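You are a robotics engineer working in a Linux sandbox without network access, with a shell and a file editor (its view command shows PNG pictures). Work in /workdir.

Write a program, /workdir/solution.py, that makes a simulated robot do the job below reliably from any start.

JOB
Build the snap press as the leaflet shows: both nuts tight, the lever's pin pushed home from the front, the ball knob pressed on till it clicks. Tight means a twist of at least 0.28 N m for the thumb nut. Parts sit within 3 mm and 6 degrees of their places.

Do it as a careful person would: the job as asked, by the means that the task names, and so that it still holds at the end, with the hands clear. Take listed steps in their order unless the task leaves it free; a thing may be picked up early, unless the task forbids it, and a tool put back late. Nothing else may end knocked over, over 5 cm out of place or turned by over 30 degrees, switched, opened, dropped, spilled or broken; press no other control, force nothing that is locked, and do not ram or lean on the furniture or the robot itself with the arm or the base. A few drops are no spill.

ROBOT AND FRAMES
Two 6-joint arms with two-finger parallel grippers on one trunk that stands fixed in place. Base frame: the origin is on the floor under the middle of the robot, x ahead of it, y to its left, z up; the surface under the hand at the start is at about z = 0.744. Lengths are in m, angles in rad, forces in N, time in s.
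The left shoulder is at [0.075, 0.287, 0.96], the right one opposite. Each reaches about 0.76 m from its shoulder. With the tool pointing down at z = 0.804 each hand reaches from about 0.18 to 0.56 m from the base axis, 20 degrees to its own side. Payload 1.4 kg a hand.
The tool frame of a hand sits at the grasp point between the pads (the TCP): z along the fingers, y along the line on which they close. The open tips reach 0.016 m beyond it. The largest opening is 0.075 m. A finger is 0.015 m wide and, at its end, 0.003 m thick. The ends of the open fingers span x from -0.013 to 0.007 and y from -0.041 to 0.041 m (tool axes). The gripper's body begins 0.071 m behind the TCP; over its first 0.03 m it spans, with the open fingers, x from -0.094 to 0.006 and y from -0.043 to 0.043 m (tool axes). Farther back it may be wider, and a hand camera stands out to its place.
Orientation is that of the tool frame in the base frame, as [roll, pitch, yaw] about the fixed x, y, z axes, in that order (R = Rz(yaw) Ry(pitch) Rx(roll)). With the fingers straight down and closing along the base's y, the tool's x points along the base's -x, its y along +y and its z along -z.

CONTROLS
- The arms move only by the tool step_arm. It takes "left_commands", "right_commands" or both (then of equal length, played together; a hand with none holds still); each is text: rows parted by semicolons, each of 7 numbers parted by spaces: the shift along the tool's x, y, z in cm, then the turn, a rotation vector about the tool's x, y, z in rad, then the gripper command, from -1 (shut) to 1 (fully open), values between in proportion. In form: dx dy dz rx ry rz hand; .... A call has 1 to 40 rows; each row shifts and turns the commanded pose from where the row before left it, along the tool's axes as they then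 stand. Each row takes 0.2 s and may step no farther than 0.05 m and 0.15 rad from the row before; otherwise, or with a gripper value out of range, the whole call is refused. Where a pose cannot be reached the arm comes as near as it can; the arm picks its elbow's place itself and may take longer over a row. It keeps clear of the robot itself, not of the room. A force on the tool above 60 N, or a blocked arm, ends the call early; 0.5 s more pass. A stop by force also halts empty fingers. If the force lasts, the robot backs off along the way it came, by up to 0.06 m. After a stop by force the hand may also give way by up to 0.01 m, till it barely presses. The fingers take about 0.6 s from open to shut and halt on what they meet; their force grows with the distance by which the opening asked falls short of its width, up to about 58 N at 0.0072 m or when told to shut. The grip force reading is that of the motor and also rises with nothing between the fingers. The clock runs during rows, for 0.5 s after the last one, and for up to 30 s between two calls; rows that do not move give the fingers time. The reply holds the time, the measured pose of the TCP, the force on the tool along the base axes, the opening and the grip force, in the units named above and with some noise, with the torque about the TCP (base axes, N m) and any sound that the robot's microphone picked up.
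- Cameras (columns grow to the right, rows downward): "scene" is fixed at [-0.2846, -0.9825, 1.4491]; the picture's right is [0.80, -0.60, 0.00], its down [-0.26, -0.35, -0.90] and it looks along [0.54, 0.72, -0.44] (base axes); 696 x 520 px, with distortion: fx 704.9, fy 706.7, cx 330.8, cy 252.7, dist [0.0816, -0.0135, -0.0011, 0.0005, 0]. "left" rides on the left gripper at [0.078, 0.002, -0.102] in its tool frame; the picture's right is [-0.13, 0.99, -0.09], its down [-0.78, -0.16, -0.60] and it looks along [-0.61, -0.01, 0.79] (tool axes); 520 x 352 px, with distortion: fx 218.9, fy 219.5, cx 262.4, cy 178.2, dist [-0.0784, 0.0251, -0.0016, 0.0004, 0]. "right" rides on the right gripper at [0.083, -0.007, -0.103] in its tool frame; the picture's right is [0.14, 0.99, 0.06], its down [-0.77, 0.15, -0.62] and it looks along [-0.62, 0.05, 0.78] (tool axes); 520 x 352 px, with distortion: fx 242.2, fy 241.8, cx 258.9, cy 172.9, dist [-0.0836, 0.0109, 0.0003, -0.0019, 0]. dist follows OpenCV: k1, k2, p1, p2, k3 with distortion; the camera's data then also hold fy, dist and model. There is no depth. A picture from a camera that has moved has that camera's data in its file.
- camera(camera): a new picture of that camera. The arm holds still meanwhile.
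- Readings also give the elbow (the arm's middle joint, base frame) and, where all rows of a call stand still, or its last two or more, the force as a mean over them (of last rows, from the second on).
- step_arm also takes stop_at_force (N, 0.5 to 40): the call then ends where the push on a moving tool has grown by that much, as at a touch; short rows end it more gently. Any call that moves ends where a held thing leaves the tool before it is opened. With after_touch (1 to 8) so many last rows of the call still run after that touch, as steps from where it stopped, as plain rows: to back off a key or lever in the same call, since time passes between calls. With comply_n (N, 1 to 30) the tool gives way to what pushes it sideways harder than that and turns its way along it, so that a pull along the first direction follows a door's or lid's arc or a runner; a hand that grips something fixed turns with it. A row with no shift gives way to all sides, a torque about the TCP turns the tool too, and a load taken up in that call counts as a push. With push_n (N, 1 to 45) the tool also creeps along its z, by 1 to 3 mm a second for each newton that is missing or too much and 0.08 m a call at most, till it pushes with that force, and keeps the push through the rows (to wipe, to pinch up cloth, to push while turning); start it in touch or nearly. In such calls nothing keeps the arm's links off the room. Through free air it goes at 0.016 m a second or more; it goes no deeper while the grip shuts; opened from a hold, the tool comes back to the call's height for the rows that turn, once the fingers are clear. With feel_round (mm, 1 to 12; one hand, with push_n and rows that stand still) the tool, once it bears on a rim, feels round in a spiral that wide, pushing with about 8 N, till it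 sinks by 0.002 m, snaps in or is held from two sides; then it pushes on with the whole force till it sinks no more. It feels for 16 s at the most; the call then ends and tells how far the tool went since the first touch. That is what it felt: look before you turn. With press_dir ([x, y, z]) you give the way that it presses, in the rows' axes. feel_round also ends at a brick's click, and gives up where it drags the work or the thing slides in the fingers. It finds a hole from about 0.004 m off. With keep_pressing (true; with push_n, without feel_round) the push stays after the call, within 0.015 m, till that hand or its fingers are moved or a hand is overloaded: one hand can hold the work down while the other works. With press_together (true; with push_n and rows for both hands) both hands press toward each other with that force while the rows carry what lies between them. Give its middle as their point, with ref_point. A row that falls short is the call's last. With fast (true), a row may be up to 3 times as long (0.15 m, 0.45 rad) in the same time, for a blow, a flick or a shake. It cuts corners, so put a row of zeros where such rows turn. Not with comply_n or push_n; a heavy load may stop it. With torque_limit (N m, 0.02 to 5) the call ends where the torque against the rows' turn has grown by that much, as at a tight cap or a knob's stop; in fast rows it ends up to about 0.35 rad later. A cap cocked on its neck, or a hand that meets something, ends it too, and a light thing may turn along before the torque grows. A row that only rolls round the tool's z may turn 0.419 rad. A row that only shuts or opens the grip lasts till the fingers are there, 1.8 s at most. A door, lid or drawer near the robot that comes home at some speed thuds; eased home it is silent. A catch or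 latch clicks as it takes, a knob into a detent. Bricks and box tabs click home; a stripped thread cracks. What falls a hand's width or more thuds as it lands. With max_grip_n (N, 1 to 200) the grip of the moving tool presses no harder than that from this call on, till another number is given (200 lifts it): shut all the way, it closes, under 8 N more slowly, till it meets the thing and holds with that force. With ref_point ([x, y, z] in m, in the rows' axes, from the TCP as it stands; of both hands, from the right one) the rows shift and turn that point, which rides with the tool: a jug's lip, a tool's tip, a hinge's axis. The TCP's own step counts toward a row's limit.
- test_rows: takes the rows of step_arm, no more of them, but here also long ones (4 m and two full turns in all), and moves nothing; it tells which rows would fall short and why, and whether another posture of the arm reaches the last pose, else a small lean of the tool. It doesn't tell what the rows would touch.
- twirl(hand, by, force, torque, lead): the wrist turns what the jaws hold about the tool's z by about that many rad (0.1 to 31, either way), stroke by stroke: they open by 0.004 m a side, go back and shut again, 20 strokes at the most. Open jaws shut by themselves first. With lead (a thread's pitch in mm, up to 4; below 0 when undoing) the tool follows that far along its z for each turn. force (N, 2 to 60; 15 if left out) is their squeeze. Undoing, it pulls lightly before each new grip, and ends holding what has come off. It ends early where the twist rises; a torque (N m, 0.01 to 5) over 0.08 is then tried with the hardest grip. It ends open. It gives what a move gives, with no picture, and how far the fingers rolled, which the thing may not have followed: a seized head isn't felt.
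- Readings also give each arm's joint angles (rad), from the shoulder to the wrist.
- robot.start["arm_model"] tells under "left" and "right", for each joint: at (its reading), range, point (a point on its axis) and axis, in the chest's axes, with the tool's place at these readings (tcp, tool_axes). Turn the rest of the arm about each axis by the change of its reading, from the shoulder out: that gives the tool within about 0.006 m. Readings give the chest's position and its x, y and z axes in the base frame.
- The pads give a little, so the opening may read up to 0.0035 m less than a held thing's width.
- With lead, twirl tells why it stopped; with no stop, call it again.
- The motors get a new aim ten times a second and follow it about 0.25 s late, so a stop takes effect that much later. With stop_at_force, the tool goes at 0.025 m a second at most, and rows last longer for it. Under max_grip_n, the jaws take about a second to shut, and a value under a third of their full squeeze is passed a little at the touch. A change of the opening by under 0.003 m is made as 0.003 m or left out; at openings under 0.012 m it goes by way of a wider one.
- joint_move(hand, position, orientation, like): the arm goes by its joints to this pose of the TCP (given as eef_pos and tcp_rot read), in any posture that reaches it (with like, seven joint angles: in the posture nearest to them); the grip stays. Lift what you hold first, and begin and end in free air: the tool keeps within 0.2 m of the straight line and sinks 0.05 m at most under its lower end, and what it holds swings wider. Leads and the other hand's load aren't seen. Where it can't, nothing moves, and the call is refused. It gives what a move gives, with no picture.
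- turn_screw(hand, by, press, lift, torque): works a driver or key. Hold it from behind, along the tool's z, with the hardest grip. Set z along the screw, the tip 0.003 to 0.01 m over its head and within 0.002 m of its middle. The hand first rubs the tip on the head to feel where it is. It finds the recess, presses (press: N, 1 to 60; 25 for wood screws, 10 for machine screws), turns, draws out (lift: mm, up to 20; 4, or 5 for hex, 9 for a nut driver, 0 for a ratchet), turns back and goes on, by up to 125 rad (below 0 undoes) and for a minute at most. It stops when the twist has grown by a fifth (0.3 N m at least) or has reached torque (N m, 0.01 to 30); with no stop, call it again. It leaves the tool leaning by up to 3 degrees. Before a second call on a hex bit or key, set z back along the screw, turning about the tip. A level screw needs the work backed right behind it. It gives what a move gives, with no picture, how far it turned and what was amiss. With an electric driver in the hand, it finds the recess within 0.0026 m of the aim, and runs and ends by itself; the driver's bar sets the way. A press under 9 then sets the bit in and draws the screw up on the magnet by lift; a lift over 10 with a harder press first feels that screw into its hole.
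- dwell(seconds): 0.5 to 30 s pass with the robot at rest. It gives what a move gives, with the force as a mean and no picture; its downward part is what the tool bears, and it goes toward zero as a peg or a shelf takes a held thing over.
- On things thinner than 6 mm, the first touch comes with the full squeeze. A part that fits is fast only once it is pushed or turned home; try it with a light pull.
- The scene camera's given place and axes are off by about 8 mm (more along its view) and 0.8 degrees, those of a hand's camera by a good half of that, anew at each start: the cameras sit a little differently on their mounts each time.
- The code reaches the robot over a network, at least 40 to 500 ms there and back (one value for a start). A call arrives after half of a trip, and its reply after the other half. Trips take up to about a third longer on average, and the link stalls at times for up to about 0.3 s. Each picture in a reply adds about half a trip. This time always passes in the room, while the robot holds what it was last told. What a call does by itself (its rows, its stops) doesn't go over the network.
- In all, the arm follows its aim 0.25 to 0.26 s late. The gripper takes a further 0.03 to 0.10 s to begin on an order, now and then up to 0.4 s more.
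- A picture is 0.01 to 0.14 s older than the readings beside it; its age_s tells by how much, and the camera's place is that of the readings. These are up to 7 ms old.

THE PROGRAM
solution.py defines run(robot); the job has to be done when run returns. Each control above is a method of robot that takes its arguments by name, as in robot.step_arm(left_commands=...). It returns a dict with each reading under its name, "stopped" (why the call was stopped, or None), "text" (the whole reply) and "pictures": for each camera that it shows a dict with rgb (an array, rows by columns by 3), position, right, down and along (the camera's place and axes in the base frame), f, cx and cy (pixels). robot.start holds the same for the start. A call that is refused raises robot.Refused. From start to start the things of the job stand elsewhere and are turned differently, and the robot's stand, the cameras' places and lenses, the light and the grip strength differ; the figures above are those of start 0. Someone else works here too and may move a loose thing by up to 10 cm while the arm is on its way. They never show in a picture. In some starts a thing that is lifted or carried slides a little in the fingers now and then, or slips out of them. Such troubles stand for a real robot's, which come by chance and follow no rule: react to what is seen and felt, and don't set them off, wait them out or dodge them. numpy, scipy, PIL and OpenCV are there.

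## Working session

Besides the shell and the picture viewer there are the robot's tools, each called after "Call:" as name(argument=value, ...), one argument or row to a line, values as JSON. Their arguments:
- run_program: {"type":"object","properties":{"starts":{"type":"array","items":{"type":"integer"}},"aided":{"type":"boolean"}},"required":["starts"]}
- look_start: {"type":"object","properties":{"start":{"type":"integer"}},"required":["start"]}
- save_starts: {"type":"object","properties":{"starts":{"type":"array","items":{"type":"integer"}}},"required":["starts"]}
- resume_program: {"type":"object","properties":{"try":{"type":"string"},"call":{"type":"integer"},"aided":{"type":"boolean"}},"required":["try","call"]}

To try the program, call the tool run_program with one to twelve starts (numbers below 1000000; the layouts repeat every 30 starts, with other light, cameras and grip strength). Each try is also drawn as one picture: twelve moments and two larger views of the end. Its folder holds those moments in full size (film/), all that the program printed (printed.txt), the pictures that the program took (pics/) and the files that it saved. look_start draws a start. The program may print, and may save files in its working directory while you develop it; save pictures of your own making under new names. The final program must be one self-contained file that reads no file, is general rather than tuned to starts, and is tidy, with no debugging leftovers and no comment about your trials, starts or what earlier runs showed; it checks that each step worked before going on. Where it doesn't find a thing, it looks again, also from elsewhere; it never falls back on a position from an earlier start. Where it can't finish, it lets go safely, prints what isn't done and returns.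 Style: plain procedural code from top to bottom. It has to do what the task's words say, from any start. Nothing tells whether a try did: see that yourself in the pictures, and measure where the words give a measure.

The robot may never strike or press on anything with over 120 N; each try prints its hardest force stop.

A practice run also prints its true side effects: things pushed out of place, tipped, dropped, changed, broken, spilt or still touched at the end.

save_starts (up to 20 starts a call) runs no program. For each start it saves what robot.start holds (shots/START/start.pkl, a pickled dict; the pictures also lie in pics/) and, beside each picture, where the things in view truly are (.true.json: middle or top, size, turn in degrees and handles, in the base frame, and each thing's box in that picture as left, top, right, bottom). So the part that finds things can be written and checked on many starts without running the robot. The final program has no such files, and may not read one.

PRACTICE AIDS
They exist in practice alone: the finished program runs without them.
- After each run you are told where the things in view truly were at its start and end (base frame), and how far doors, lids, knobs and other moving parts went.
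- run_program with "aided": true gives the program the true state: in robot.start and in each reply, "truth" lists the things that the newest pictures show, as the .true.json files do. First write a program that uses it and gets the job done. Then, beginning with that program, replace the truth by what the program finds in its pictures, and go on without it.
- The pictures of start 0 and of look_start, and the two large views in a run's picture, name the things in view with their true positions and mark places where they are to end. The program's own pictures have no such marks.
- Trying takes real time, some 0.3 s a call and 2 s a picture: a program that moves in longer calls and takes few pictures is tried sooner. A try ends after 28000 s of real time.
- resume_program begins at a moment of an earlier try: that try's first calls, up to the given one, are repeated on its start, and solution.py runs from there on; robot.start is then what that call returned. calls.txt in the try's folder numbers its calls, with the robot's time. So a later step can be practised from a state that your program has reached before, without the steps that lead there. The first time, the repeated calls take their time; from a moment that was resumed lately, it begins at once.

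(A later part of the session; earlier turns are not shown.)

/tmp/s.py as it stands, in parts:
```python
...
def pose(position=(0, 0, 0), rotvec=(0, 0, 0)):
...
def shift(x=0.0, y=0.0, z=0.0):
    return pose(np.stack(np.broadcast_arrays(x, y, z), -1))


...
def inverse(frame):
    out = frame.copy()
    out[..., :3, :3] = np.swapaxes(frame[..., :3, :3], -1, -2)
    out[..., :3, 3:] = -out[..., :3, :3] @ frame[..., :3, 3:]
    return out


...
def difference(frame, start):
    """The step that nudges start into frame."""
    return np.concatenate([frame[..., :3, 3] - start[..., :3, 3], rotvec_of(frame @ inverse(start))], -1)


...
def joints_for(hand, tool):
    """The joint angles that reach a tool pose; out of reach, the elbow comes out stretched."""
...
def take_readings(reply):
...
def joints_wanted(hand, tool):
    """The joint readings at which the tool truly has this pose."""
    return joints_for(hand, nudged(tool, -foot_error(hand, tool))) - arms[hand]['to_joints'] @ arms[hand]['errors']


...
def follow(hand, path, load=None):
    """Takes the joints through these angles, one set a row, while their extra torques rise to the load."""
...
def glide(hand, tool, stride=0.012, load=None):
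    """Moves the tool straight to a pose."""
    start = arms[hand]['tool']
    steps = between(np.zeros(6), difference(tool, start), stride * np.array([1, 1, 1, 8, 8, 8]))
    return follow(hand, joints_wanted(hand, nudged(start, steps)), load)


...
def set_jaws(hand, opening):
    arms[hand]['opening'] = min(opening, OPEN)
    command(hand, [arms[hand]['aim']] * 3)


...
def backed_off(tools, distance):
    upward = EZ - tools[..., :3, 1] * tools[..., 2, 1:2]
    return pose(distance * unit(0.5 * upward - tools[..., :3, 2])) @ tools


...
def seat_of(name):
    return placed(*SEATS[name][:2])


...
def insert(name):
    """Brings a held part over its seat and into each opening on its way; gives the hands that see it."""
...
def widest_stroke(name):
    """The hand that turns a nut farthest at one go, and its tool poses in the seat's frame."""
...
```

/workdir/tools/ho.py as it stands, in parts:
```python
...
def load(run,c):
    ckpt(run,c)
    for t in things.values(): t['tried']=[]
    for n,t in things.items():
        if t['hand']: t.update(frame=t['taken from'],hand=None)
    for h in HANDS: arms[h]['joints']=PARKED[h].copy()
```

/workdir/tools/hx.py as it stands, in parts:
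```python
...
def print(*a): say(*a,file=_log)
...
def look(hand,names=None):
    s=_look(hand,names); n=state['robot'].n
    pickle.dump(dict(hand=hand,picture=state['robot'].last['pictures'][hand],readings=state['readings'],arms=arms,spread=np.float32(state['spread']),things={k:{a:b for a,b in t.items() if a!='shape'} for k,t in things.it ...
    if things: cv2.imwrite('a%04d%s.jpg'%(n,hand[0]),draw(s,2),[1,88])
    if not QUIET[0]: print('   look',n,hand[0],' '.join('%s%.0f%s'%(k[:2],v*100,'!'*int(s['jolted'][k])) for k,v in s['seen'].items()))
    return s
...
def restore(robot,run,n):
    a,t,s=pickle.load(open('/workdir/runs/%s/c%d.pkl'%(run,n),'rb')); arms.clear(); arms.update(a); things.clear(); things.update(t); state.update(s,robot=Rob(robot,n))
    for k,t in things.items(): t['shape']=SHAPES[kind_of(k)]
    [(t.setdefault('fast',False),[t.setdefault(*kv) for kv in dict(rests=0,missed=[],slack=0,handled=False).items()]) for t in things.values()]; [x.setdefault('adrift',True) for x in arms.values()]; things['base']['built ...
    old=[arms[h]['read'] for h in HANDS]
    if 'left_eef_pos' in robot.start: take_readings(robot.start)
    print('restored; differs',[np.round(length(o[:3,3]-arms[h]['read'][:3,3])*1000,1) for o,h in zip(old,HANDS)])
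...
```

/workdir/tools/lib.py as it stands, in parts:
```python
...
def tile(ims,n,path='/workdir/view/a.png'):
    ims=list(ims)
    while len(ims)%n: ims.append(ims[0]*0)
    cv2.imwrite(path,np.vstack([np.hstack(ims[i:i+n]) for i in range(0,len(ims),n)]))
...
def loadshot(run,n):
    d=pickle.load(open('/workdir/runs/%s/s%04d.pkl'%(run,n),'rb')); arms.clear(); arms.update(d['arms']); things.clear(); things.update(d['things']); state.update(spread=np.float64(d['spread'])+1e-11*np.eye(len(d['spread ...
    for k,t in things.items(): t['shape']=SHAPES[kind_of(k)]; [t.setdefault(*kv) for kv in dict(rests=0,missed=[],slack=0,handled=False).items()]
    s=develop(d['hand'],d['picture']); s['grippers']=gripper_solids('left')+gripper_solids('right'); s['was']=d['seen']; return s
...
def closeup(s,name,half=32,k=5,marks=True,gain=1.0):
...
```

View /workdir/view/a.png

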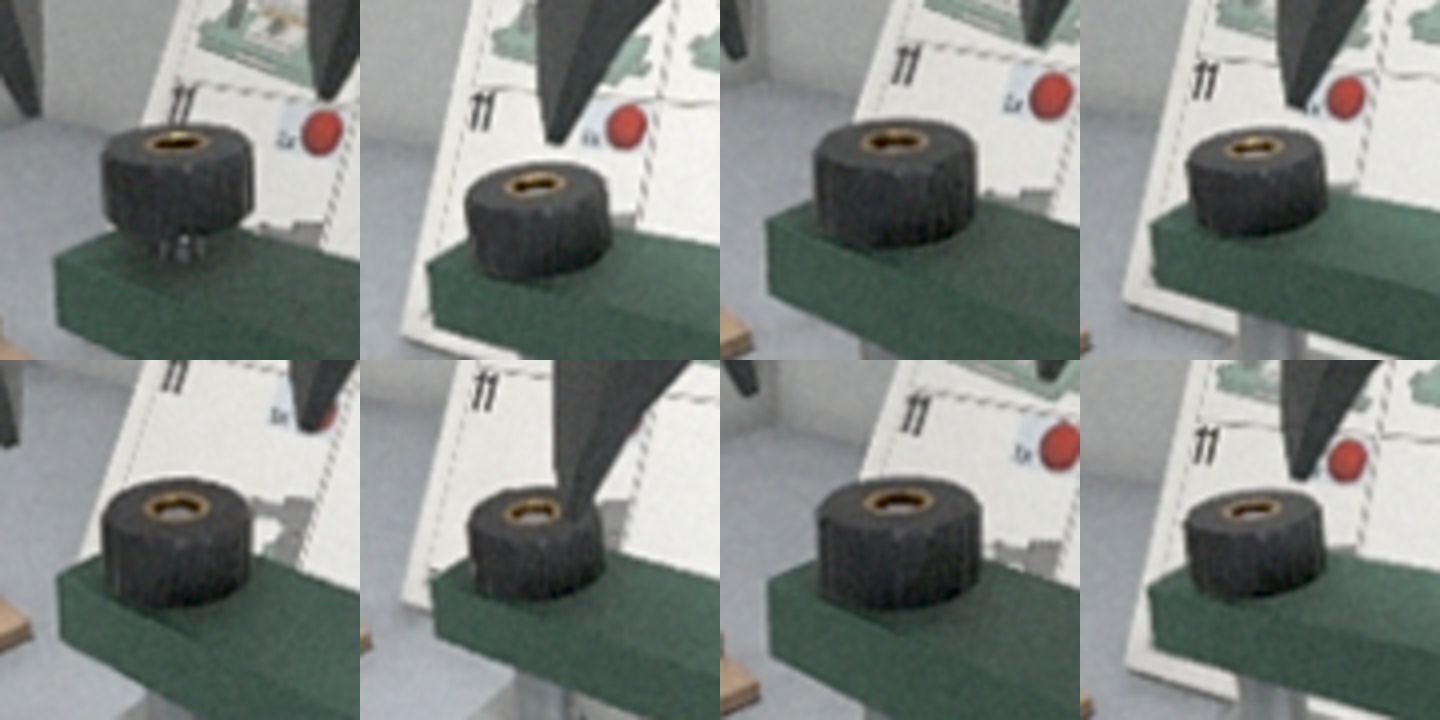

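```bash
cd /workdir; sed -n 1,175p src/h_grasps.py
```

```text
# ---------------------------------------------------------------- grasps

PAD = 0.01
ROUND = turn(EZ, np.arange(0, 360, 15))
TWO_WAYS = turn(EZ, [0, 180])
# For each kind: the turns that leave it as it is, and its pinches as (point in mm, closing axis, width, cost).
PINCHES = {
    'die table': (TWO_WAYS, [((0, y, 10), EX, 52, abs(y) / 60) for y in (0, 14, -14, 28, -28)]
                  + [((x, 28.2, z), EY, 27.5, z / 16) for x, z in ((0, 10.5), (3.5, 12), (-3.5, 12))]),
    'lower die': (ROUND, [((0, 0, 9.5), EX, 22, 0), ((0, 0, 5), EX, 22, 0.5), ((0, 0, 12), EX, 22, 0.5), ((0, 0, -9), EX, 11.5, 1),
                          ((0, 0, -1), EZ, 24, 3)]),
    'fence': (TWO_WAYS, [((0, y, 23), EX, 16, abs(y) / 60) for y in (0, 16, -16, 32, -32)]
              + [((0, y, 13.5), EZ, 27, 0.5) for y in (0, 25)]),
    'spring': (ROUND, [((0, 0, 36), EX, 20.4, 0), ((0, 0, 43), EX, 20.4, 0.3), ((0, 0, 12), EX, 20.4, 3), ((0, 0, 25), EZ, 50, 5)]),
    'guide bar': (TWO_WAYS, [((0, y, z), EX, 30, abs(y) / 60 + z / 30) for y in (0, 20, -20, 40, -40) for z in (4, 10)]
                  + [((0, y, 6), EZ, 12, 1) for y in (18, -18)]),
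    'ram': (ROUND, [((0, 0, 42), EX, 12, 0), ((0, 0, 54), EX, 12, 0.3), ((0, 3, 36), EX, 12, 0.6), ((0, 0, 4), EX, 20, 3)]),
    'head': (pose()[None], [((0, y, z), EX, 30, abs(y + 5) / 60 + z / 60) for y in (-45, -25, -5, 15, 35) for z in (4, 10)]
             + [((0, -25, 46), EX, 24, 0.2)] + [((x, -25, 51), EY, 24, 0.2 + abs(x) / 20) for x in (0, 6, -6)]
             + [((0, y, 7), EZ, 14, 0.6) for y in (10, 30)]),
    'nut': (ROUND, [((0, 0, 10), EX, 28, 0), ((5, 0, 6.5), EZ, 13, 4)]),
    'lever': (turn(EY, [0, 180]), [((0, y, z), axis, width, abs(y - 62) / 80 + z / 10)
                                   for y in (45, 62, 80, 98) for z, axis, width in ((0, EX, 10), (5, EX, 10), (0, EZ, 18))]),
    'pin': (ROUND, [((0, 0, 9.5), EX, 17.5, 0), ((0, 0, 12.5), EX, 17.5, 0.5), ((0, 0, -17), EX, 7.6, 2)]),
    'knob': (ROUND, [((0, 0, 11.5), EX, 33.2, 0), ((0, 0, 14), EX, 33.2, 0.4)]),
}
# For each part, in the leaflet's order: what it sits on, its place there, and the heights over
# that place (mm) at which it has to find an opening on its way down.
SEATS = {
    'die table': ('base', shift(z=17), (14,)),
    'lower die': ('base', shift(z=31), (13,)),
    'fence': ('base', shift(39, 0, 17), (18,)),
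    'spring 1': ('base', shift(0, 70, 17), (110, 85)),
    'spring 2': ('base', shift(0, -70, 17), (110, 85)),
    'guide bar': ('base', shift(z=67), (60, 35)),
    'ram': ('guide bar', shift(z=12), (26,)),
    'head': ('base', shift(z=103.7), (37.3, 23.3)),
    'nut 1': ('base', shift(0, 70, 117.7), (10.3,)),
    'nut 2': ('base', shift(0, -70, 117.7), (10.3,)),
    'lever': ('head', pose(PIVOT), (20,)),
    'pin': ('head', pose(PIVOT) @ shift(x=-12) @ turn(EY, -90), (27,)),
    'knob': ('lever', shift(y=138) @ turn(EX, -90), (20,)),
}
ON_PEGS = {'lower die': 13, 'ram': 26, 'pin': 27, 'spring': 6, 'nut': 6}
NEVER_STAND = {'lower die': 68, 'ram': 94, 'pin': 90}
HINGE_HANDS = {'lever': 'left', 'pin': 'right'}
COLLAR = np.array([0, 135.5, 0])
JAW_PLAY = 0.005
PASSING, DARING = 12, 7
SWIVELS = (0, 10, -10, 20, -20, 30, -30, 45, -45, 55, -55)
SKEWS = {'die table': (SWIVELS, (0,)), 'fence': (SWIVELS, (0, 14, -14, 26, -26))}


def fingers_clear(name, hand, tools, openings):
    """How far the open gripper keeps from a thing at these poses in its frame."""
    size = things[name]['size'] * MM
    centres, radii = gripper_beads(hand, openings)
    return (distance_to(things[name]['shape']['solids'], apply(tools, centres) / size) * size - radii).min(1)


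def grasps_of(name, hand):
    """Tool poses in the thing's frame, with their widths and costs."""
    size = things[name]['size'] * MM
    symmetries, pinches = PINCHES[kind_of(name)]
    which, flip, tilt = grid(range(len(pinches)), (0,) if symmetries is ROUND else (0, 180), np.arange(0, 360, 7.5))
    points, axes, widths, costs = [np.array(column, float)[which] for column in zip(*pinches)]
    tools = pose(points * size, np.cross(EY, axes) * np.pi / 2) @ turn(EZ, flip) @ turn(EY, tilt) @ shift(z=-PAD)
    free = fingers_clear(name, hand, tools, widths * size + 2 * JAW_PLAY) > 0.001
    if name == 'lever':
        # The fingers must not shut on the collar, which is wider than the bar.
        centres, radii = gripper_beads(hand, widths * size)
        free &= (widths > 16) | ((length(apply(tools, centres) - COLLAR * size) - radii).min(1) > 0.0125)
    return tools[free], widths[free] * size, costs[free]


def backed_off(tools, distance):
    upward = EZ - tools[..., :3, 1] * tools[..., 2, 1:2]
    return pose(distance * unit(0.5 * upward - tools[..., :3, 2])) @ tools


def rest_posture(hand, rid_of=None):
    """An arm that holds a part waits low over the middle of the table, or stays if the part is in its seat."""
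    held = set(held_by(hand)) - {rid_of}
    if any(map(is_engaged, held)):
        return arms[hand]['joints']
    if held:
        return within_reach(joints_for(hand, frame_of('base') @ shift(-0.02, 0.25 * np.sign(FOOT[hand][1]), 0.15) @ pointing(0, 18)))
    return PARKED[hand]


def postures_meanwhile(hand, name):
    """Where an arm is while the other brings a part to its seat: at rest, or at the hinge with its other part."""
    for held in set(held_by(hand)) - {name}:
        return joints_wanted(hand, over_seat(held, np.outer((0, 0.03), EZ)))
    if name == 'lever' and hand == HINGE_HANDS['pin']:
        (costs,), (tools,) = costs_at('pin', hand, seat_of('pin')[None], np.zeros(3), *grasps_of('pin', hand)[:2], PARKED[OTHER[hand]][None])
        return joints_wanted(hand, tools[[costs.argmin()]])
    return PARKED[hand][None]


def cost_of(name, hand, tools, openings, lifts, beside=None, slack=0):
    """How hard it is to reach tool poses with open fingers, and to raise the thing by lifts from there.
    The beads are larger than the arm; slack gives up some of that margin."""
    ease = np.minimum((0.3 - tools[:, 2, 2]) * 5, 1)
    beside = rest_posture(OTHER[hand], name)[None] if beside is None else beside
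    stages = [tools, backed_off(tools, 0.035), pose(lifts) @ tools]
    possible = np.flatnonzero(ease > 0)
    for stage in stages:
        ease[possible] = np.minimum(ease[possible], room_to_move(joints_wanted(hand, stage[possible])) / 0.2 + slack / 2)
        possible = np.flatnonzero(ease > 0)
    for stage in stages:
        for part in np.array_split(possible, len(possible) // 1500 + 1) if len(possible) else ():
            gaps, radii = gaps_of(hand, joints_wanted(hand, stage[part]), openings[part], [name] + held_by(hand), beside)
            ease[part] = np.minimum(ease[part], (gaps / np.minimum(radii, 0.015)).min(1) + slack)
        possible = np.flatnonzero(ease > 0)
    facing = (tools[:, :2, 0] * unit(tools[:, :2, 3] - FOOT[hand][:2])).sum(1)
    return np.where(ease > 0, 0.5 / np.maximum(ease, 0.01) - 0.5 + 0.6 * (1 + tools[:, 2, 2]) + 0.1 * (1 + facing), np.inf)


def repeat_costs(tools, failed):
    return sum(1.5 * ((np.abs(tools - tool) * (1, 1, 1, 10)).max((-2, -1)) < 0.3) for tool in failed)


def costs_at(name, hand, frames, rise, grasps, widths, beside=None, slack=0):
    """The cost of each grasp with the thing at each frame, and the tool poses that go with it."""
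    tools = (frames[:, None] @ PINCHES[kind_of(name)][0])[:, None] @ grasps[:, None]
    openings = np.broadcast_to(widths[:, None] + 2 * JAW_PLAY, tools.shape[:3])
    costs = cost_of(name, hand, tools.reshape(-1, 4, 4), openings.ravel(), rise, beside, slack).reshape(tools.shape[:3])
    costs += repeat_costs(tools, things[name]['tried'])
    return costs.min(2), np.take_along_axis(tools, costs.argmin(2)[..., None, None, None], 2)[:, :, 0]


def seat_of(name):
    return placed(*SEATS[name][:2])


def leading_end(name):
    return scaled(shift(z=things[name]['shape']['low'][2]), things[name]['size'])


def offset_of(name):
    """How far the leading end of a part is from its place, in the seat's axes."""
    return (inverse(seat_of(name) @ leading_end(name)) @ frame_of(name) @ leading_end(name))[:3, 3]


def is_engaged(name):
    """Whether a part has entered the opening that leads to its seat."""
    offset = offset_of(name)
    return length(offset[:2]) < 0.008 and -0.01 < offset[2] < SEATS[name][2][0] * MM and frame_of(name)[:3, 2] @ seat_of(name)[:3, 2] > 0.95


def costs_at_seat(name, hand, grasps, widths, slack):
    seat, rise = seat_of(name), (SEATS[name][2][0] + (20 if name == 'pin' else 10)) * MM
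    costs, tools = costs_at(name, hand, seat[None], seat[:3, 2] * rise, grasps, widths, postures_meanwhile(OTHER[hand], name), slack)
    return costs[0] + (0 if HINGE_HANDS.get(name, hand) == hand else np.inf), tools[0]


def slack_for(name):
    """Next to none, unless even the best grasp is cramped at the seat."""
    lowest = min(costs_at_seat(name, hand, *grasps_of(name, hand)[:2], 0)[0].min() for hand in HANDS)
    return min(lowest / 12, 0.25)


def lift_for(name):
    return EZ * (ON_PEGS.get(kind_of(name), 0) + 15) * MM * (not is_engaged(name))


def resting_places(name):
    """Frames in which the thing could be set down on a free part of the table."""
    kind, thing = kind_of(name), things[name]
    count = len(PINCHES[kind][0])
    x, y = grid(np.arange(-0.14, 0.15, 0.02), np.arange(-0.46, 0.45, 0.02))
    x, y = x + RANDOM.uniform(-0.01, 0.01, len(x)), y + RANDOM.uniform(-0.01, 0.01, len(x))
    up, yaws = frame_of(name)[2, :3], turn(EZ, np.arange(0, 360, 30))
    if kind in NEVER_STAND:
```

```bash
cd /workdir; grep -h "^tighten" runs/05[5-8]_*/log.txt | awk '{print $2,$3,$4,$5,$6}' | sort | uniq -c; for d in runs/05[0-8]_start*; do n=$(grep -c "^tighten" $d/log.txt 2>/dev/null); l=$(grep "stroke" $d/log.txt 2>/dev/null| awk '$7<3' | wc -l); [ "$l" -gt 0 ] && echo -n "${d:5} $n/$l; "; done; cd tools; python - <<'E'
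from lib import *
s=loadshot('058_start154',583)
hand,tools=widest_stroke('nut 1')
print(hand,len(tools))
for t in tools[[0,5,10,15,19]]:
    T=seat_of('nut 1')@t; q=joints_wanted(hand,T)
    print((t[:3,3]*1000).round(1),t[:3,2].round(2),t[:3,0].round(2),q.round(2))
print(FINGER_RIM, LOWEST, HIGHEST, STRETCHED)
E
```

```text
      1 nut 1 left 19 30
      1 nut 1 left 19 45
      1 nut 1 left 20 30
      7 nut 1 left 20 38
     10 nut 1 left 20 45
      2 nut 1 left 21 30
      1 nut 1 left 23 15
      2 nut 1 left 23 22
     16 nut 1 left 31 8
     11 nut 1 left 32 0
      6 nut 1 left 33 8
      2 nut 1 left 34 8
      3 nut 1 right 22 30
      1 nut 1 right 27 15
      4 nut 2 left 15 0
      2 nut 2 left 17 8
      2 nut 2 right 13 45
      1 nut 2 right 13 52
      2 nut 2 right 13 60
      1 nut 2 right 14 38
      8 nut 2 right 14 45
      6 nut 2 right 14 52
      1 nut 2 right 14 60
      2 nut 2 right 15 38
      5 nut 2 right 15 45
      6 nut 2 right 15 52
      1 nut 2 right 15 60
      3 nut 2 right 16 45
      1 nut 2 right 17 38
050_start91 3/1; 050_start94 2/1; 050_start96 3/1; 051_start102 2/1; 051_start122 2/1; 051_start97 2/1; 052_start113 2/1; 052_start128 2/1; 055_start114 3/1; 055_start115 2/1; 055_start124 5/3; 055_start125 2/1; 055_start134 2/1; 055_start177 2/1; 056_start129 2/1; 056_start132 2/1; 056_start137 2/1; 056_start138 2/1; 056_start142 2/1; 057_start149 2/1; 057_start152 2/1; 057_start156 2/1; 057_start160 2/1; 058_start145 3/2; 058_start154 14/13; 058_start155 2/1; left 20
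[-5.  -5.  16.6] [ 0.5   0.5  -0.71] [-0.5  -0.5  -0.71] [-0.73  0.99 -0.69  1.05  0.76 -1.39]
[-7.  -0.9 16.6] [ 0.7   0.09 -0.71] [-0.7  -0.09 -0.71] [-0.67  0.62  0.03  0.2   0.48 -0.58]
[-6.1  3.5 16.6] [ 0.61 -0.35 -0.71] [-0.61  0.35 -0.71] [-0.54  0.55  0.19 -0.03 -0.05  0.02]
[-2.7  6.5 16.6] [ 0.27 -0.65 -0.71] [-0.27  0.65 -0.71] [-0.42  0.66 -0.04  0.28 -0.56  0.64]
[ 0.9  7.  16.6] [-0.09 -0.7  -0.71] [ 0.09  0.7  -0.71] [-0.38  0.97 -0.64  1.01 -0.78  1.33]
[[  6.5   0.   16. ]
 [  6.5   2.7  16. ]
 [  6.5   5.3   2. ]
 [  6.5   6.9  -8. ]
 [  6.5  10.4 -18. ]
 [  6.5  15.5 -30. ]] [-2.5   -1.535 -1.535 -1.535 -1.535 -2.059] [2.5   2.059 1.483 1.535 1.535 2.059] -1.3306253189347235
```

```bash
cd /workdir; cat tools/resume.sh; cat > solution.py <<'E'
import sys; sys.path.insert(0,'/workdir/tools')
from hx import *
def run(robot):
    restore(robot,'058_start154',443); loadshot('058_start154',581); state['robot'].n=581; take_readings(robot.start) if 'left_eef_pos' in robot.start else None
    name='nut 1'; things[name]['lost']=False
    hand,tools=widest_stroke(name); arm=arms[hand]; size=things[name]['size']*MM; width=28*size
    def err(t,tag):
        d=difference(inverse(t)@arm['tool'],pose()); print(tag,'tool-axes err',(d[:3]*1000).round(1),(d[3:]/DEG).round(1),'world',((arm['tool']-t)[:3,3]*1000).round(1),arm['width'],arm['squeeze'],arm['force'],arm['torque'],'bias',(arm['bias']*1000).round(0))
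    arm['opening']=width+3*JAW_PLAY
    go(hand, joints_wanted(hand, backed_off(seat_of(name) @ tools[0], 0.035))); look(hand)
    stroke = seat_of(name) @ shift(z=0.001) @ tools
    glide(hand, stroke[0], 0.006); err(stroke[0],'first'); look(hand); err(stroke[0],'first seen')
    set_jaws(hand,width-0.003); err(stroke[0],'grip')
    for k in (4,8,12,16,19):
        follow(hand, joints_wanted(hand, stroke[k-3:k+1]), np.zeros(6)); err(stroke[k],'k%d'%k); look(hand); err(stroke[k],'  seen')
    set_jaws(hand, width + 3 * JAW_PLAY)
    follow(hand, joints_wanted(hand, stroke[::-1])); err(stroke[0],'back')
    glide(hand, stroke[0], 0.006); err(stroke[0],'glided'); look(hand); err(stroke[0],'  seen')
    set_jaws(hand,0); err(stroke[0],'full'); look(hand); err(stroke[0],'  seen')
E
```

```text
#!/bin/bash
# resume.sh RUN CALL FROM TO : writes a dev solution.py that goes on from a checkpoint with STEPS[FROM:TO]
cat > /workdir/solution.py <<F
import sys; sys.path.insert(0,'/workdir/tools')
from hx import *
def run(robot):
    restore(robot,'$1',$2); work($3,$4)
F
```

Call:
resume_program(
  try="058_start154",
  call=581,
)

```text
start 154: the program ran to its end; ended at 990 s after 21 calls; force stops 0; side effects: press head is still touched; picture: runs/059_start154/film.png
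truly, at the start (base frame, m): die table middle [0.772, 0.32, 0.738], turned 53.0 degrees; edge fence middle [0.624, -0.344, 0.744], turned 57.0 degrees; lower die middle [0.554, -0.257, 0.765], turned -144.0 degrees; return spring middle [0.45, -0.207, 0.778], turned -99.0 degrees; return spring middle [0.432, -0.314, 0.778], turned -99.0 degrees; guide bar middle [0.429, 0.3, 0.755], turned -91.0 degrees; ram middle [0.545, -0.369, 0.783], turned 31.0 degrees; press head middle [0.466, 0.158, 0.77], turned 82.0 degrees; press lever middle [0.517, 0.281, 0.758], turned 141.0 degrees; pivot pin middle [0.55, -0.313, 0.759], turned -89.0 degrees; thumb nut middle [0.441, -0.261, 0.76], turned 59.0 degrees; thumb nut middle [0.424, -0.367, 0.76], turned 101.0 degrees; ball knob middle [0.371, -0.185, 0.746], turned -110.0 degrees; peg board middle [0.437, -0.287, 0.745], turned -99.0 degrees; pin rack middle [0.55, -0.313, 0.748], turned -94.0 degrees; tension disc middle [0.43, -0.508, 0.758], turned -119.0 degrees
truly, at the end (base frame, m): die table middle [0.518, -0.038, 0.755], turned 86.0 degrees; edge fence middle [0.556, -0.04, 0.761], turned 85.0 degrees; lower die middle [0.519, -0.038, 0.761], turned -147.0 degrees; return spring middle [0.524, 0.029, 0.772], turned -51.0 degrees; return spring middle [0.513, -0.105, 0.772], turned 130.0 degrees; guide bar middle [0.518, -0.038, 0.802], turned 85.0 degrees; ram middle [0.519, -0.038, 0.825], turned 60.0 degrees; press head middle [0.518, -0.038, 0.859], turned -95.0 degrees; press lever middle [0.517, 0.281, 0.758], turned 84.0 degrees; pivot pin middle [0.549, -0.313, 0.759], turned -89.0 degrees; thumb nut middle [0.524, 0.029, 0.851], turned -146.0 degrees; thumb nut middle [0.424, -0.367, 0.76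], turned 101.0 degrees; ball knob middle [0.371, -0.185, 0.746], turned -110.0 degrees; leaflet middle [0.729, -0.055, 0.873], turned -95.0 degrees; parts board middle [0.518, 0.262, 0.74], turned -102.0 degrees; peg board middle [0.437, -0.287, 0.745], turned -99.0 degrees
```

```bash
cd /workdir; cat runs/059_start154/log.txt | cut -c1-220; cd tools; python - <<'E'
from lib import *
ims=[]
for f in sorted(glob.glob('/workdir/runs/059_start154/s0*.pkl')):
    s=loadshot('059_start154',int(f[-8:-4])); ims.append(closeup(s,'nut 1',half=60,k=3,marks=True))
tile(ims,3)
E
```

```text
restored; differs [np.float64(52.2), np.float64(379.1)]
   look 583 l he58 nu26 ra45 gu69 le62
first tool-axes err [-3.8  1.5  6.4] [-0.9 -0.5 -0.9] world [ 4.4  5.8 -1.8] 0.0422 0.0 [ 0.5 -1.   0.8] [ 0.   -0.02  0.04] bias [  5. -11.  20. -18.  14. -13.]
   look 585 l he61 sp65 nu22 ra57 gu63 le59
first seen tool-axes err [-3.3  1.6  7. ] [-0.8 -0.8 -1. ] world [ 4.5  6.  -2.6] 0.0422 0.0 [ 0.5 -1.   0.8] [ 0.   -0.02  0.04] bias [  5. -11.  20. -18.  14. -13.]
grip tool-axes err [-6.4  0.9  8.2] [-0.5 -1.6 -1.1] world [ 7.2  7.4 -1.3] 0.0254 19.2 [ 1.23 -1.42  1.15] [ 0.   -0.06  0.01] bias [  5. -11.  20. -18.  14. -13.]
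k4 tool-axes err [-8.   0.7  7.4] [-0.5 -2.  -2. ] world [10.6  2.8  0.4] 0.0257 18.9 [ 3.6 -3.1 -0.5] [ 0.4  -0.09  0.18] bias [  5. -11.  20. -18.  14. -13.]
   look 588 l he58 sp76 nu23 lo69 ra64 gu71 di83
  seen tool-axes err [-7.4  1.8  8.8] [-0.6 -2.2 -2. ] world [11.   3.9 -1. ] 0.0257 18.9 [ 3.6 -3.1 -0.5] [ 0.4  -0.09  0.18] bias [  5. -11.  20. -18.  14. -13.]
k8 tool-axes err [-7.9  1.8  7.2] [-0.7 -2.5 -1.6] world [10.7 -1.8  0.5] 0.0254 18.3 [ 3.7 -3.1 -1.4] [ 0.08 -0.05  0.04] bias [  5. -11.  20. -18.  14. -13.]
   look 590 l ba61 he59 sp61 sp62 ra75 nu26 lo63 ra52 pi71 gu63 di70
  seen tool-axes err [-7.1  1.4  7.6] [-0.5 -2.5 -1.6] world [10.3 -2.1 -0.4] 0.0254 18.3 [ 3.7 -3.1 -1.4] [ 0.08 -0.05  0.04] bias [  5. -11.  20. -18.  14. -13.]
k12 tool-axes err [-6.4  1.1  7.1] [-0.4 -2.3 -0.9] world [ 7.1 -6.5 -0.5] 0.0254 18.2 [ 4.2 -5.3 -0.3] [-0.22  0.11  0.01] bias [  5. -11.  20. -18.  14. -13.]
   look 592 l ba66 he64 sp60 sp74 pe75 ra71 nu28 nu53 lo58 ra40 pi67 gu60 di65 kn71
  seen tool-axes err [-6.6  0.8  7.1] [-0.4 -2.5 -0.9] world [ 7.  -6.8 -0.4] 0.0254 18.2 [ 4.2 -5.3 -0.3] [-0.22  0.11  0.01] bias [  5. -11.  20. -18.  14. -13.]
k16 tool-axes err [-5.8  0.4  7.4] [-0.2 -1.3 -0.6] world [ 2.1 -9.1 -1.1] 0.0254 17.4 [-3.  -4.2  1.1] [-0.08 -0.24  0.35] bias [  5. -11.  20. -18.  14. -13.]
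   look 594 l he63 sp50 pe72 nu15 nu50 gu65 di74 fe76 kn84
  seen tool-axes err [-6.7  0.4  7.5] [-0.2 -1.4 -0.5] world [ 2.3 -9.8 -0.6] 0.0254 17.4 [-3.  -4.2  1.1] [-0.08 -0.24  0.35] bias [  5. -11.  20. -18.  14. -13.]
   [595] stopped in row 5 (left hand): the held thing left the tool; the commanded pose is now the measured one stopped in row 5 (left hand): the held thing left the tool; the commanded pose is now the measured one
k19 tool-axes err [-11.3   4.3   7.8] [-0.3 -1.6  1.2] world [  1.5 -14.1   2.5] 0.0227 43.4 [ 0.3  0.6 -0.2] [-0.04  0.01  0.06] bias [  5. -11.  20. -18.  14. -13.]
   look 596 l he63 sp52 ra80 nu14 pi72 gu52 di68 fe68 kn85
  seen tool-axes err [-10.6  -0.8  10.3] [-0.  -1.7  1.2] world [ -3.8 -14.3   0.2] 0.0227 43.4 [ 0.3  0.6 -0.2] [-0.04  0.01  0.06] bias [  5. -11.  20. -18.  14. -13.]
back tool-axes err [-6.1 -1.   4.5] [-0.3 -0.3 -1. ] world [6.3 4.1 1.2] 0.0418 0.1 [-2.1  2.6 -0.4] [-0.05 -0.02 -0.01] bias [  4.  -9.  18. -16.  13. -12.]
glided tool-axes err [-1.5  2.9  7.3] [-0.6 -0.4 -0.5] world [ 2.8  6.2 -4.1] 0.0418 0.2 [ 3.3 -1.5  0.7] [0.02 0.   0.02] bias [  2.  -9.  16. -14.  12. -11.]
   look 600 l he62 sp71 nu24 ra55 gu68 le62
  seen tool-axes err [-0.8  2.9  7.9] [-0.5 -0.6 -0.8] world [ 2.7  6.3 -5. ] 0.0418 0.2 [ 3.3 -1.5  0.7] [0.02 0.   0.02] bias [  2.  -9.  16. -14.  12. -11.]
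full tool-axes err [-1.1  4.4  7.8] [-0.7 -0.8 -2.7] world [ 1.9  7.4 -4.7] 0.0374 50.8 [-0.28  0.61  0.49] [-0.37 -0.32  0.41] bias [  2.  -9.  16. -14.  12. -11.]
   look 602 l he62 sp74 nu24 ra59 gu63 le60
  seen tool-axes err [-1.5  4.   7.9] [-0.7 -0.8 -2.8] world [ 2.4  7.4 -4.5] 0.0374 50.8 [-0.28  0.61  0.49] [-0.37 -0.32  0.41] bias [  2.  -9.  16. -14.  12. -11.]
```

View /workdir/view/a.png

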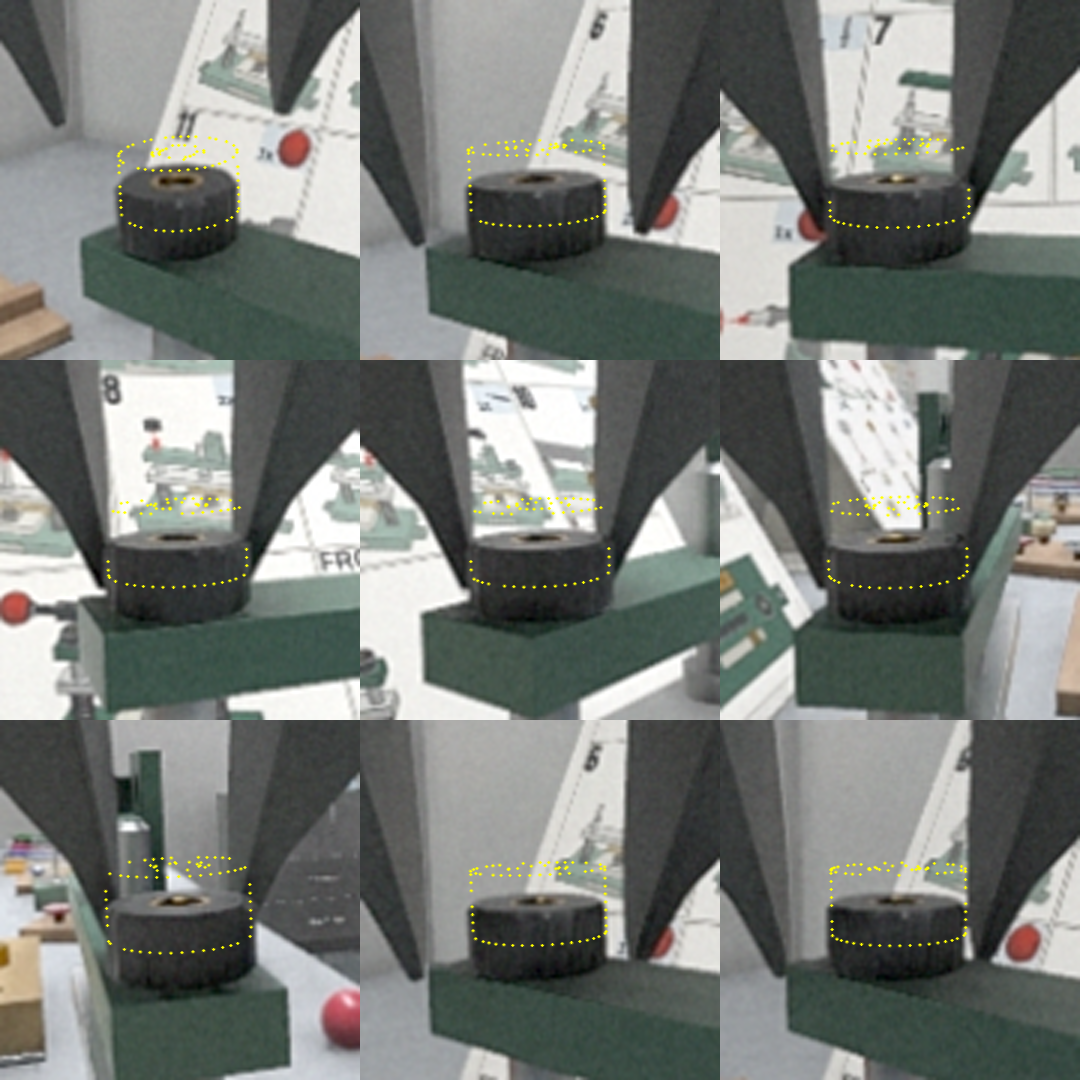

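```bash
cd /workdir/tools; python - <<'E'
from lib import *
for f in sorted(glob.glob('/workdir/runs/058_start154/s0*.pkl')):
    n=int(f[-8:-4])
    if 400<n<680:
        D=pickle.load(open(f,'rb')); a=D['arms']['left']
        if D['hand']=='left':
            lead=joints_for('left',a['aim'])-a['joints']
            print(n,(a['bias']*1000).round(0),'lead',(lead*1000).round(0),a['adrift'],a['joints'].round(2))
print(FRICTION)
import re
for d in sorted(glob.glob('/workdir/runs/058*')):
    L=open(d+'/log.txt').read().split('\n'); out=[]
    for i,l in enumerate(L):
        if l.startswith('tighten') and len(out)<3:
            ns=[int(x.split()[1]) for x in L[i:] if x.startswith('   look')][:2]; h=l.split()[3]
            out.append(' '.join(l.split()[2:6])+' '+' -> '.join(str((pickle.load(open(d+'/s%04d.pkl'%n,'rb'))['arms'][h]['bias']*1000).round().astype(int)) for n in ns))
    print(d[-3:],'\n    '.join(out))
E
```

```text
409 [-3. -7. -1.  0.  4. -4.] lead [-11.   9.  -4.   2.  16. -17.] False [-0.94  0.47  0.44  0.03  1.09 -1.75]
414 [-3. -7. -1.  0.  4. -4.] lead [-11.   9.  -4.   2.  16. -17.] False [-0.94  0.47  0.44  0.03  1.09 -1.75]
425 [-3. -7. -1.  0.  4. -4.] lead [-11.   9.  -4.   2.  16. -17.] False [-0.94  0.47  0.44  0.03  1.09 -1.75]
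438 [-3. -7. -1.  0.  4. -4.] lead [-11.   9.  -4.   2.  16. -17.] False [-0.94  0.47  0.44  0.03  1.09 -1.75]
443 [-3. -7. -1.  0.  4. -4.] lead [-11.   9.  -4.   2.  16. -17.] False [-0.94  0.47  0.44  0.03  1.09 -1.75]
460 [-2. -6. -0. -0.  3. -2.] lead [ -8.   5.  11. -18.   9. -10.] False [-0.39  0.53  0.7  -0.75  0.17 -1.17]
466 [-2. -6. -0. -0.  3. -2.] lead [ -8.   5.  11. -18.   9. -10.] False [-0.39  0.53  0.7  -0.75  0.17 -1.17]
485 [-2. -6. -0. -0.  3. -2.] lead [ -8.   4.  11. -18.   9. -10.] False [-0.39  0.53  0.7  -0.75  0.17 -1.17]
488 [-2. -6. -2.  1.  4. -4.] lead [ -8.  -5.  -3.   0.  13. -17.] False [-0.76  1.   -0.82  1.22  0.76 -1.43]
581 [  9.  -7.  20. -17.  18. -17.] lead [-10.   0.  16.  -6.   9. -13.] False [-0.76  1.02 -0.86  1.35  0.74 -1.44]
583 [  7.  -9.  20. -15.  16. -15.] lead [ -4.  -4.  28. -13.   2. -14.] False [-0.75  1.   -0.81  1.2   0.78 -1.44]
598 [  5.  -5.  14. -15.  16. -14.] lead [ -5.  14. -16.   7.  12.  -8.] True [-0.77  0.98 -0.8   1.3   0.74 -1.45]
601 [  6.  -4.  12. -13.  14. -12.] lead [ 2.  0. -8. -1.  3.  2.] False [-0.71  1.   -0.87  1.25  0.65 -1.41]
611 [  7.   1.   6. -16.  16. -12.] lead [ -6.  17. -24.  10.  16. -11.] True [-0.72  1.03 -0.94  1.38  0.6  -1.4 ]
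614 [  5.  -1.   7. -18.  14. -10.] lead [-3. -3. -2. -3.  3. -3.] False [-0.74  1.   -0.83  1.21  0.79 -1.44]
624 [  7.   2.   0. -18.  16. -10.] lead [ -5.  16. -24.  10.  13.  -6.] True [-0.77  1.   -0.83  1.32  0.74 -1.44]
627 [  5.   3.  -2. -16.  14.  -9.] lead [ 3. -4.  1. -6.  3.  3.] False [-0.7   1.01 -0.88  1.23  0.65 -1.4 ]
637 [  7.   4.  -6. -16.  15. -10.] lead [ -5.  13. -16.   8.  11. -10.] True [-0.72  1.04 -0.97  1.38  0.59 -1.39]
640 [  6.   3.  -5. -14.  13.  -8.] lead [ -3.  -1. -11.   4.   3.  -3.] False [-0.74  1.   -0.82  1.18  0.78 -1.43]
650 [  7.   6. -10. -14.  15.  -9.] lead [ -7.  20. -24.  11.  14.  -8.] False [-0.76  1.01 -0.85  1.33  0.74 -1.43]
652 [  5.   6.  -9. -12.  13.  -7.] lead [  4.  -5. -13.  -1.  -2.   8.] False [-0.7   1.01 -0.89  1.24  0.65 -1.4 ]
662 [  7.   4.  -7. -14.  14.  -9.] lead [ -7.  -1.   9.  -8.  12. -13.] True [-0.72  1.06 -0.99  1.39  0.6  -1.38]
665 [  5.   5.  -9. -12.  13. -10.] lead [-3. -5.  3. -8.  4. -2.] False [-0.74  0.99 -0.81  1.17  0.78 -1.41]
675 [  7.   6.  -9. -12.  15. -11.] lead [ -6.  14. -19.   8.  15. -10.] False [-0.77  1.01 -0.84  1.33  0.73 -1.43]
677 [  5.   7. -11. -10.  13.  -9.] lead [  4.   3. -30.   7.  -4.   3.] False [-0.7   1.   -0.87  1.24  0.65 -1.4 ]
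[0.005 0.011 0.008 0.004 0.004 0.006]
144 1 left 23 15 [-5 -1 -5  1  1 -9] -> [-11   0  -5   3   3 -10]
    2 right 14 60 [ -5  -8  11 -13  13  -8] -> [ -3  -3  14 -16  13  -1]
145 1 right 22 30 [  0  -1 -20   6   0   3] -> [  1  11 -14   7   3   3]
    1 right 22 30 [  0   9 -12   5   1   3] -> [  0   2 -10   2   1   0]
    2 right 14 45 [ 0 -3 -6 -4  4 -4] -> [ 0 -5 -1  0  1  1]
146 1 left 32 0 [ 3 -5  2 -9 -1 -3] -> [ 4 -6 -2 -1  2 -3]
    2 left 15 0 [ 4 -2 -2  0  2 -2] -> [ 4 -1  5 -9  2 -3]
148 1 left 31 8 [  2  -1 -11  -2   0  -1] -> [  1  -3   3 -14  -2  -5]
    2 right 15 38 [ 0 -7 -4 -2  4 -6] -> [ -1   7 -10   2   7  -2]
151 1 left 32 0 [ -7  -2  -1 -10   5  -6] -> [ -9  -1  -3 -11  -2 -15]
    2 right 13 60 [  1  -7   9 -14  -1   1] -> [ -3 -12  14 -14   9  -1]
154 1 left 20 45 [-2 -6 -2  1  4 -4] -> [  9  -7  20 -17  18 -17]
    1 left 20 45 [  7  -9  20 -15  16 -15] -> [  5  -5  14 -15  16 -14]
    1 left 20 38 [  6  -4  12 -13  14 -12] -> [  7   1   6 -16  16 -12]
155 1 left 31 8 [-3 -6 -4  0 -2 -5] -> [  5 -13 -11  14  -5   2]
    2 right 14 45 [-1 -6 -8 -3  3 -1] -> [ -2 -11   4   1   6  -3]
157 1 left 31 8 [  0   2 -14   2   2  -1] -> [ -4  20 -20   9   3  -8]
    2 right 15 52 [ -2  -1 -11   1   6  -2] -> [ -2   0 -10   4   8   0]
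159 1 left 31 8 [ -1   4 -15 -12   5   0] -> [ -4   2  -5 -11   7 -10]
    2 right 14 52 [ 1 -9 -1 -4  5  2] -> [ 2 -7  7 -9 13  0]
161 1 left 31 8 [ -1  -2 -11   3   1  -3] -> [  0   2 -20  20   6  -8]
    2 right 14 52 [-7 -1 -7  1  5 -3] -> [ -6  14 -20  16   8  -2]
164 1 left 33 8 [ 0 -2 -8 -2  0 -2] -> [ -2  -4 -13   6  -1 -11]
    2 right 16 45 [ 3 -8 -1 -3  2  0] -> [ 4  0 -2 -9  4  8]
166 1 left 31 8 [-1 -6 -4 -1  2 -2] -> [ -2   4 -20   9  -1 -12]
    2 right 15 52 [ 2 -2 -6 -8  5  1] -> [  2   2  -9 -10   6  11]
```

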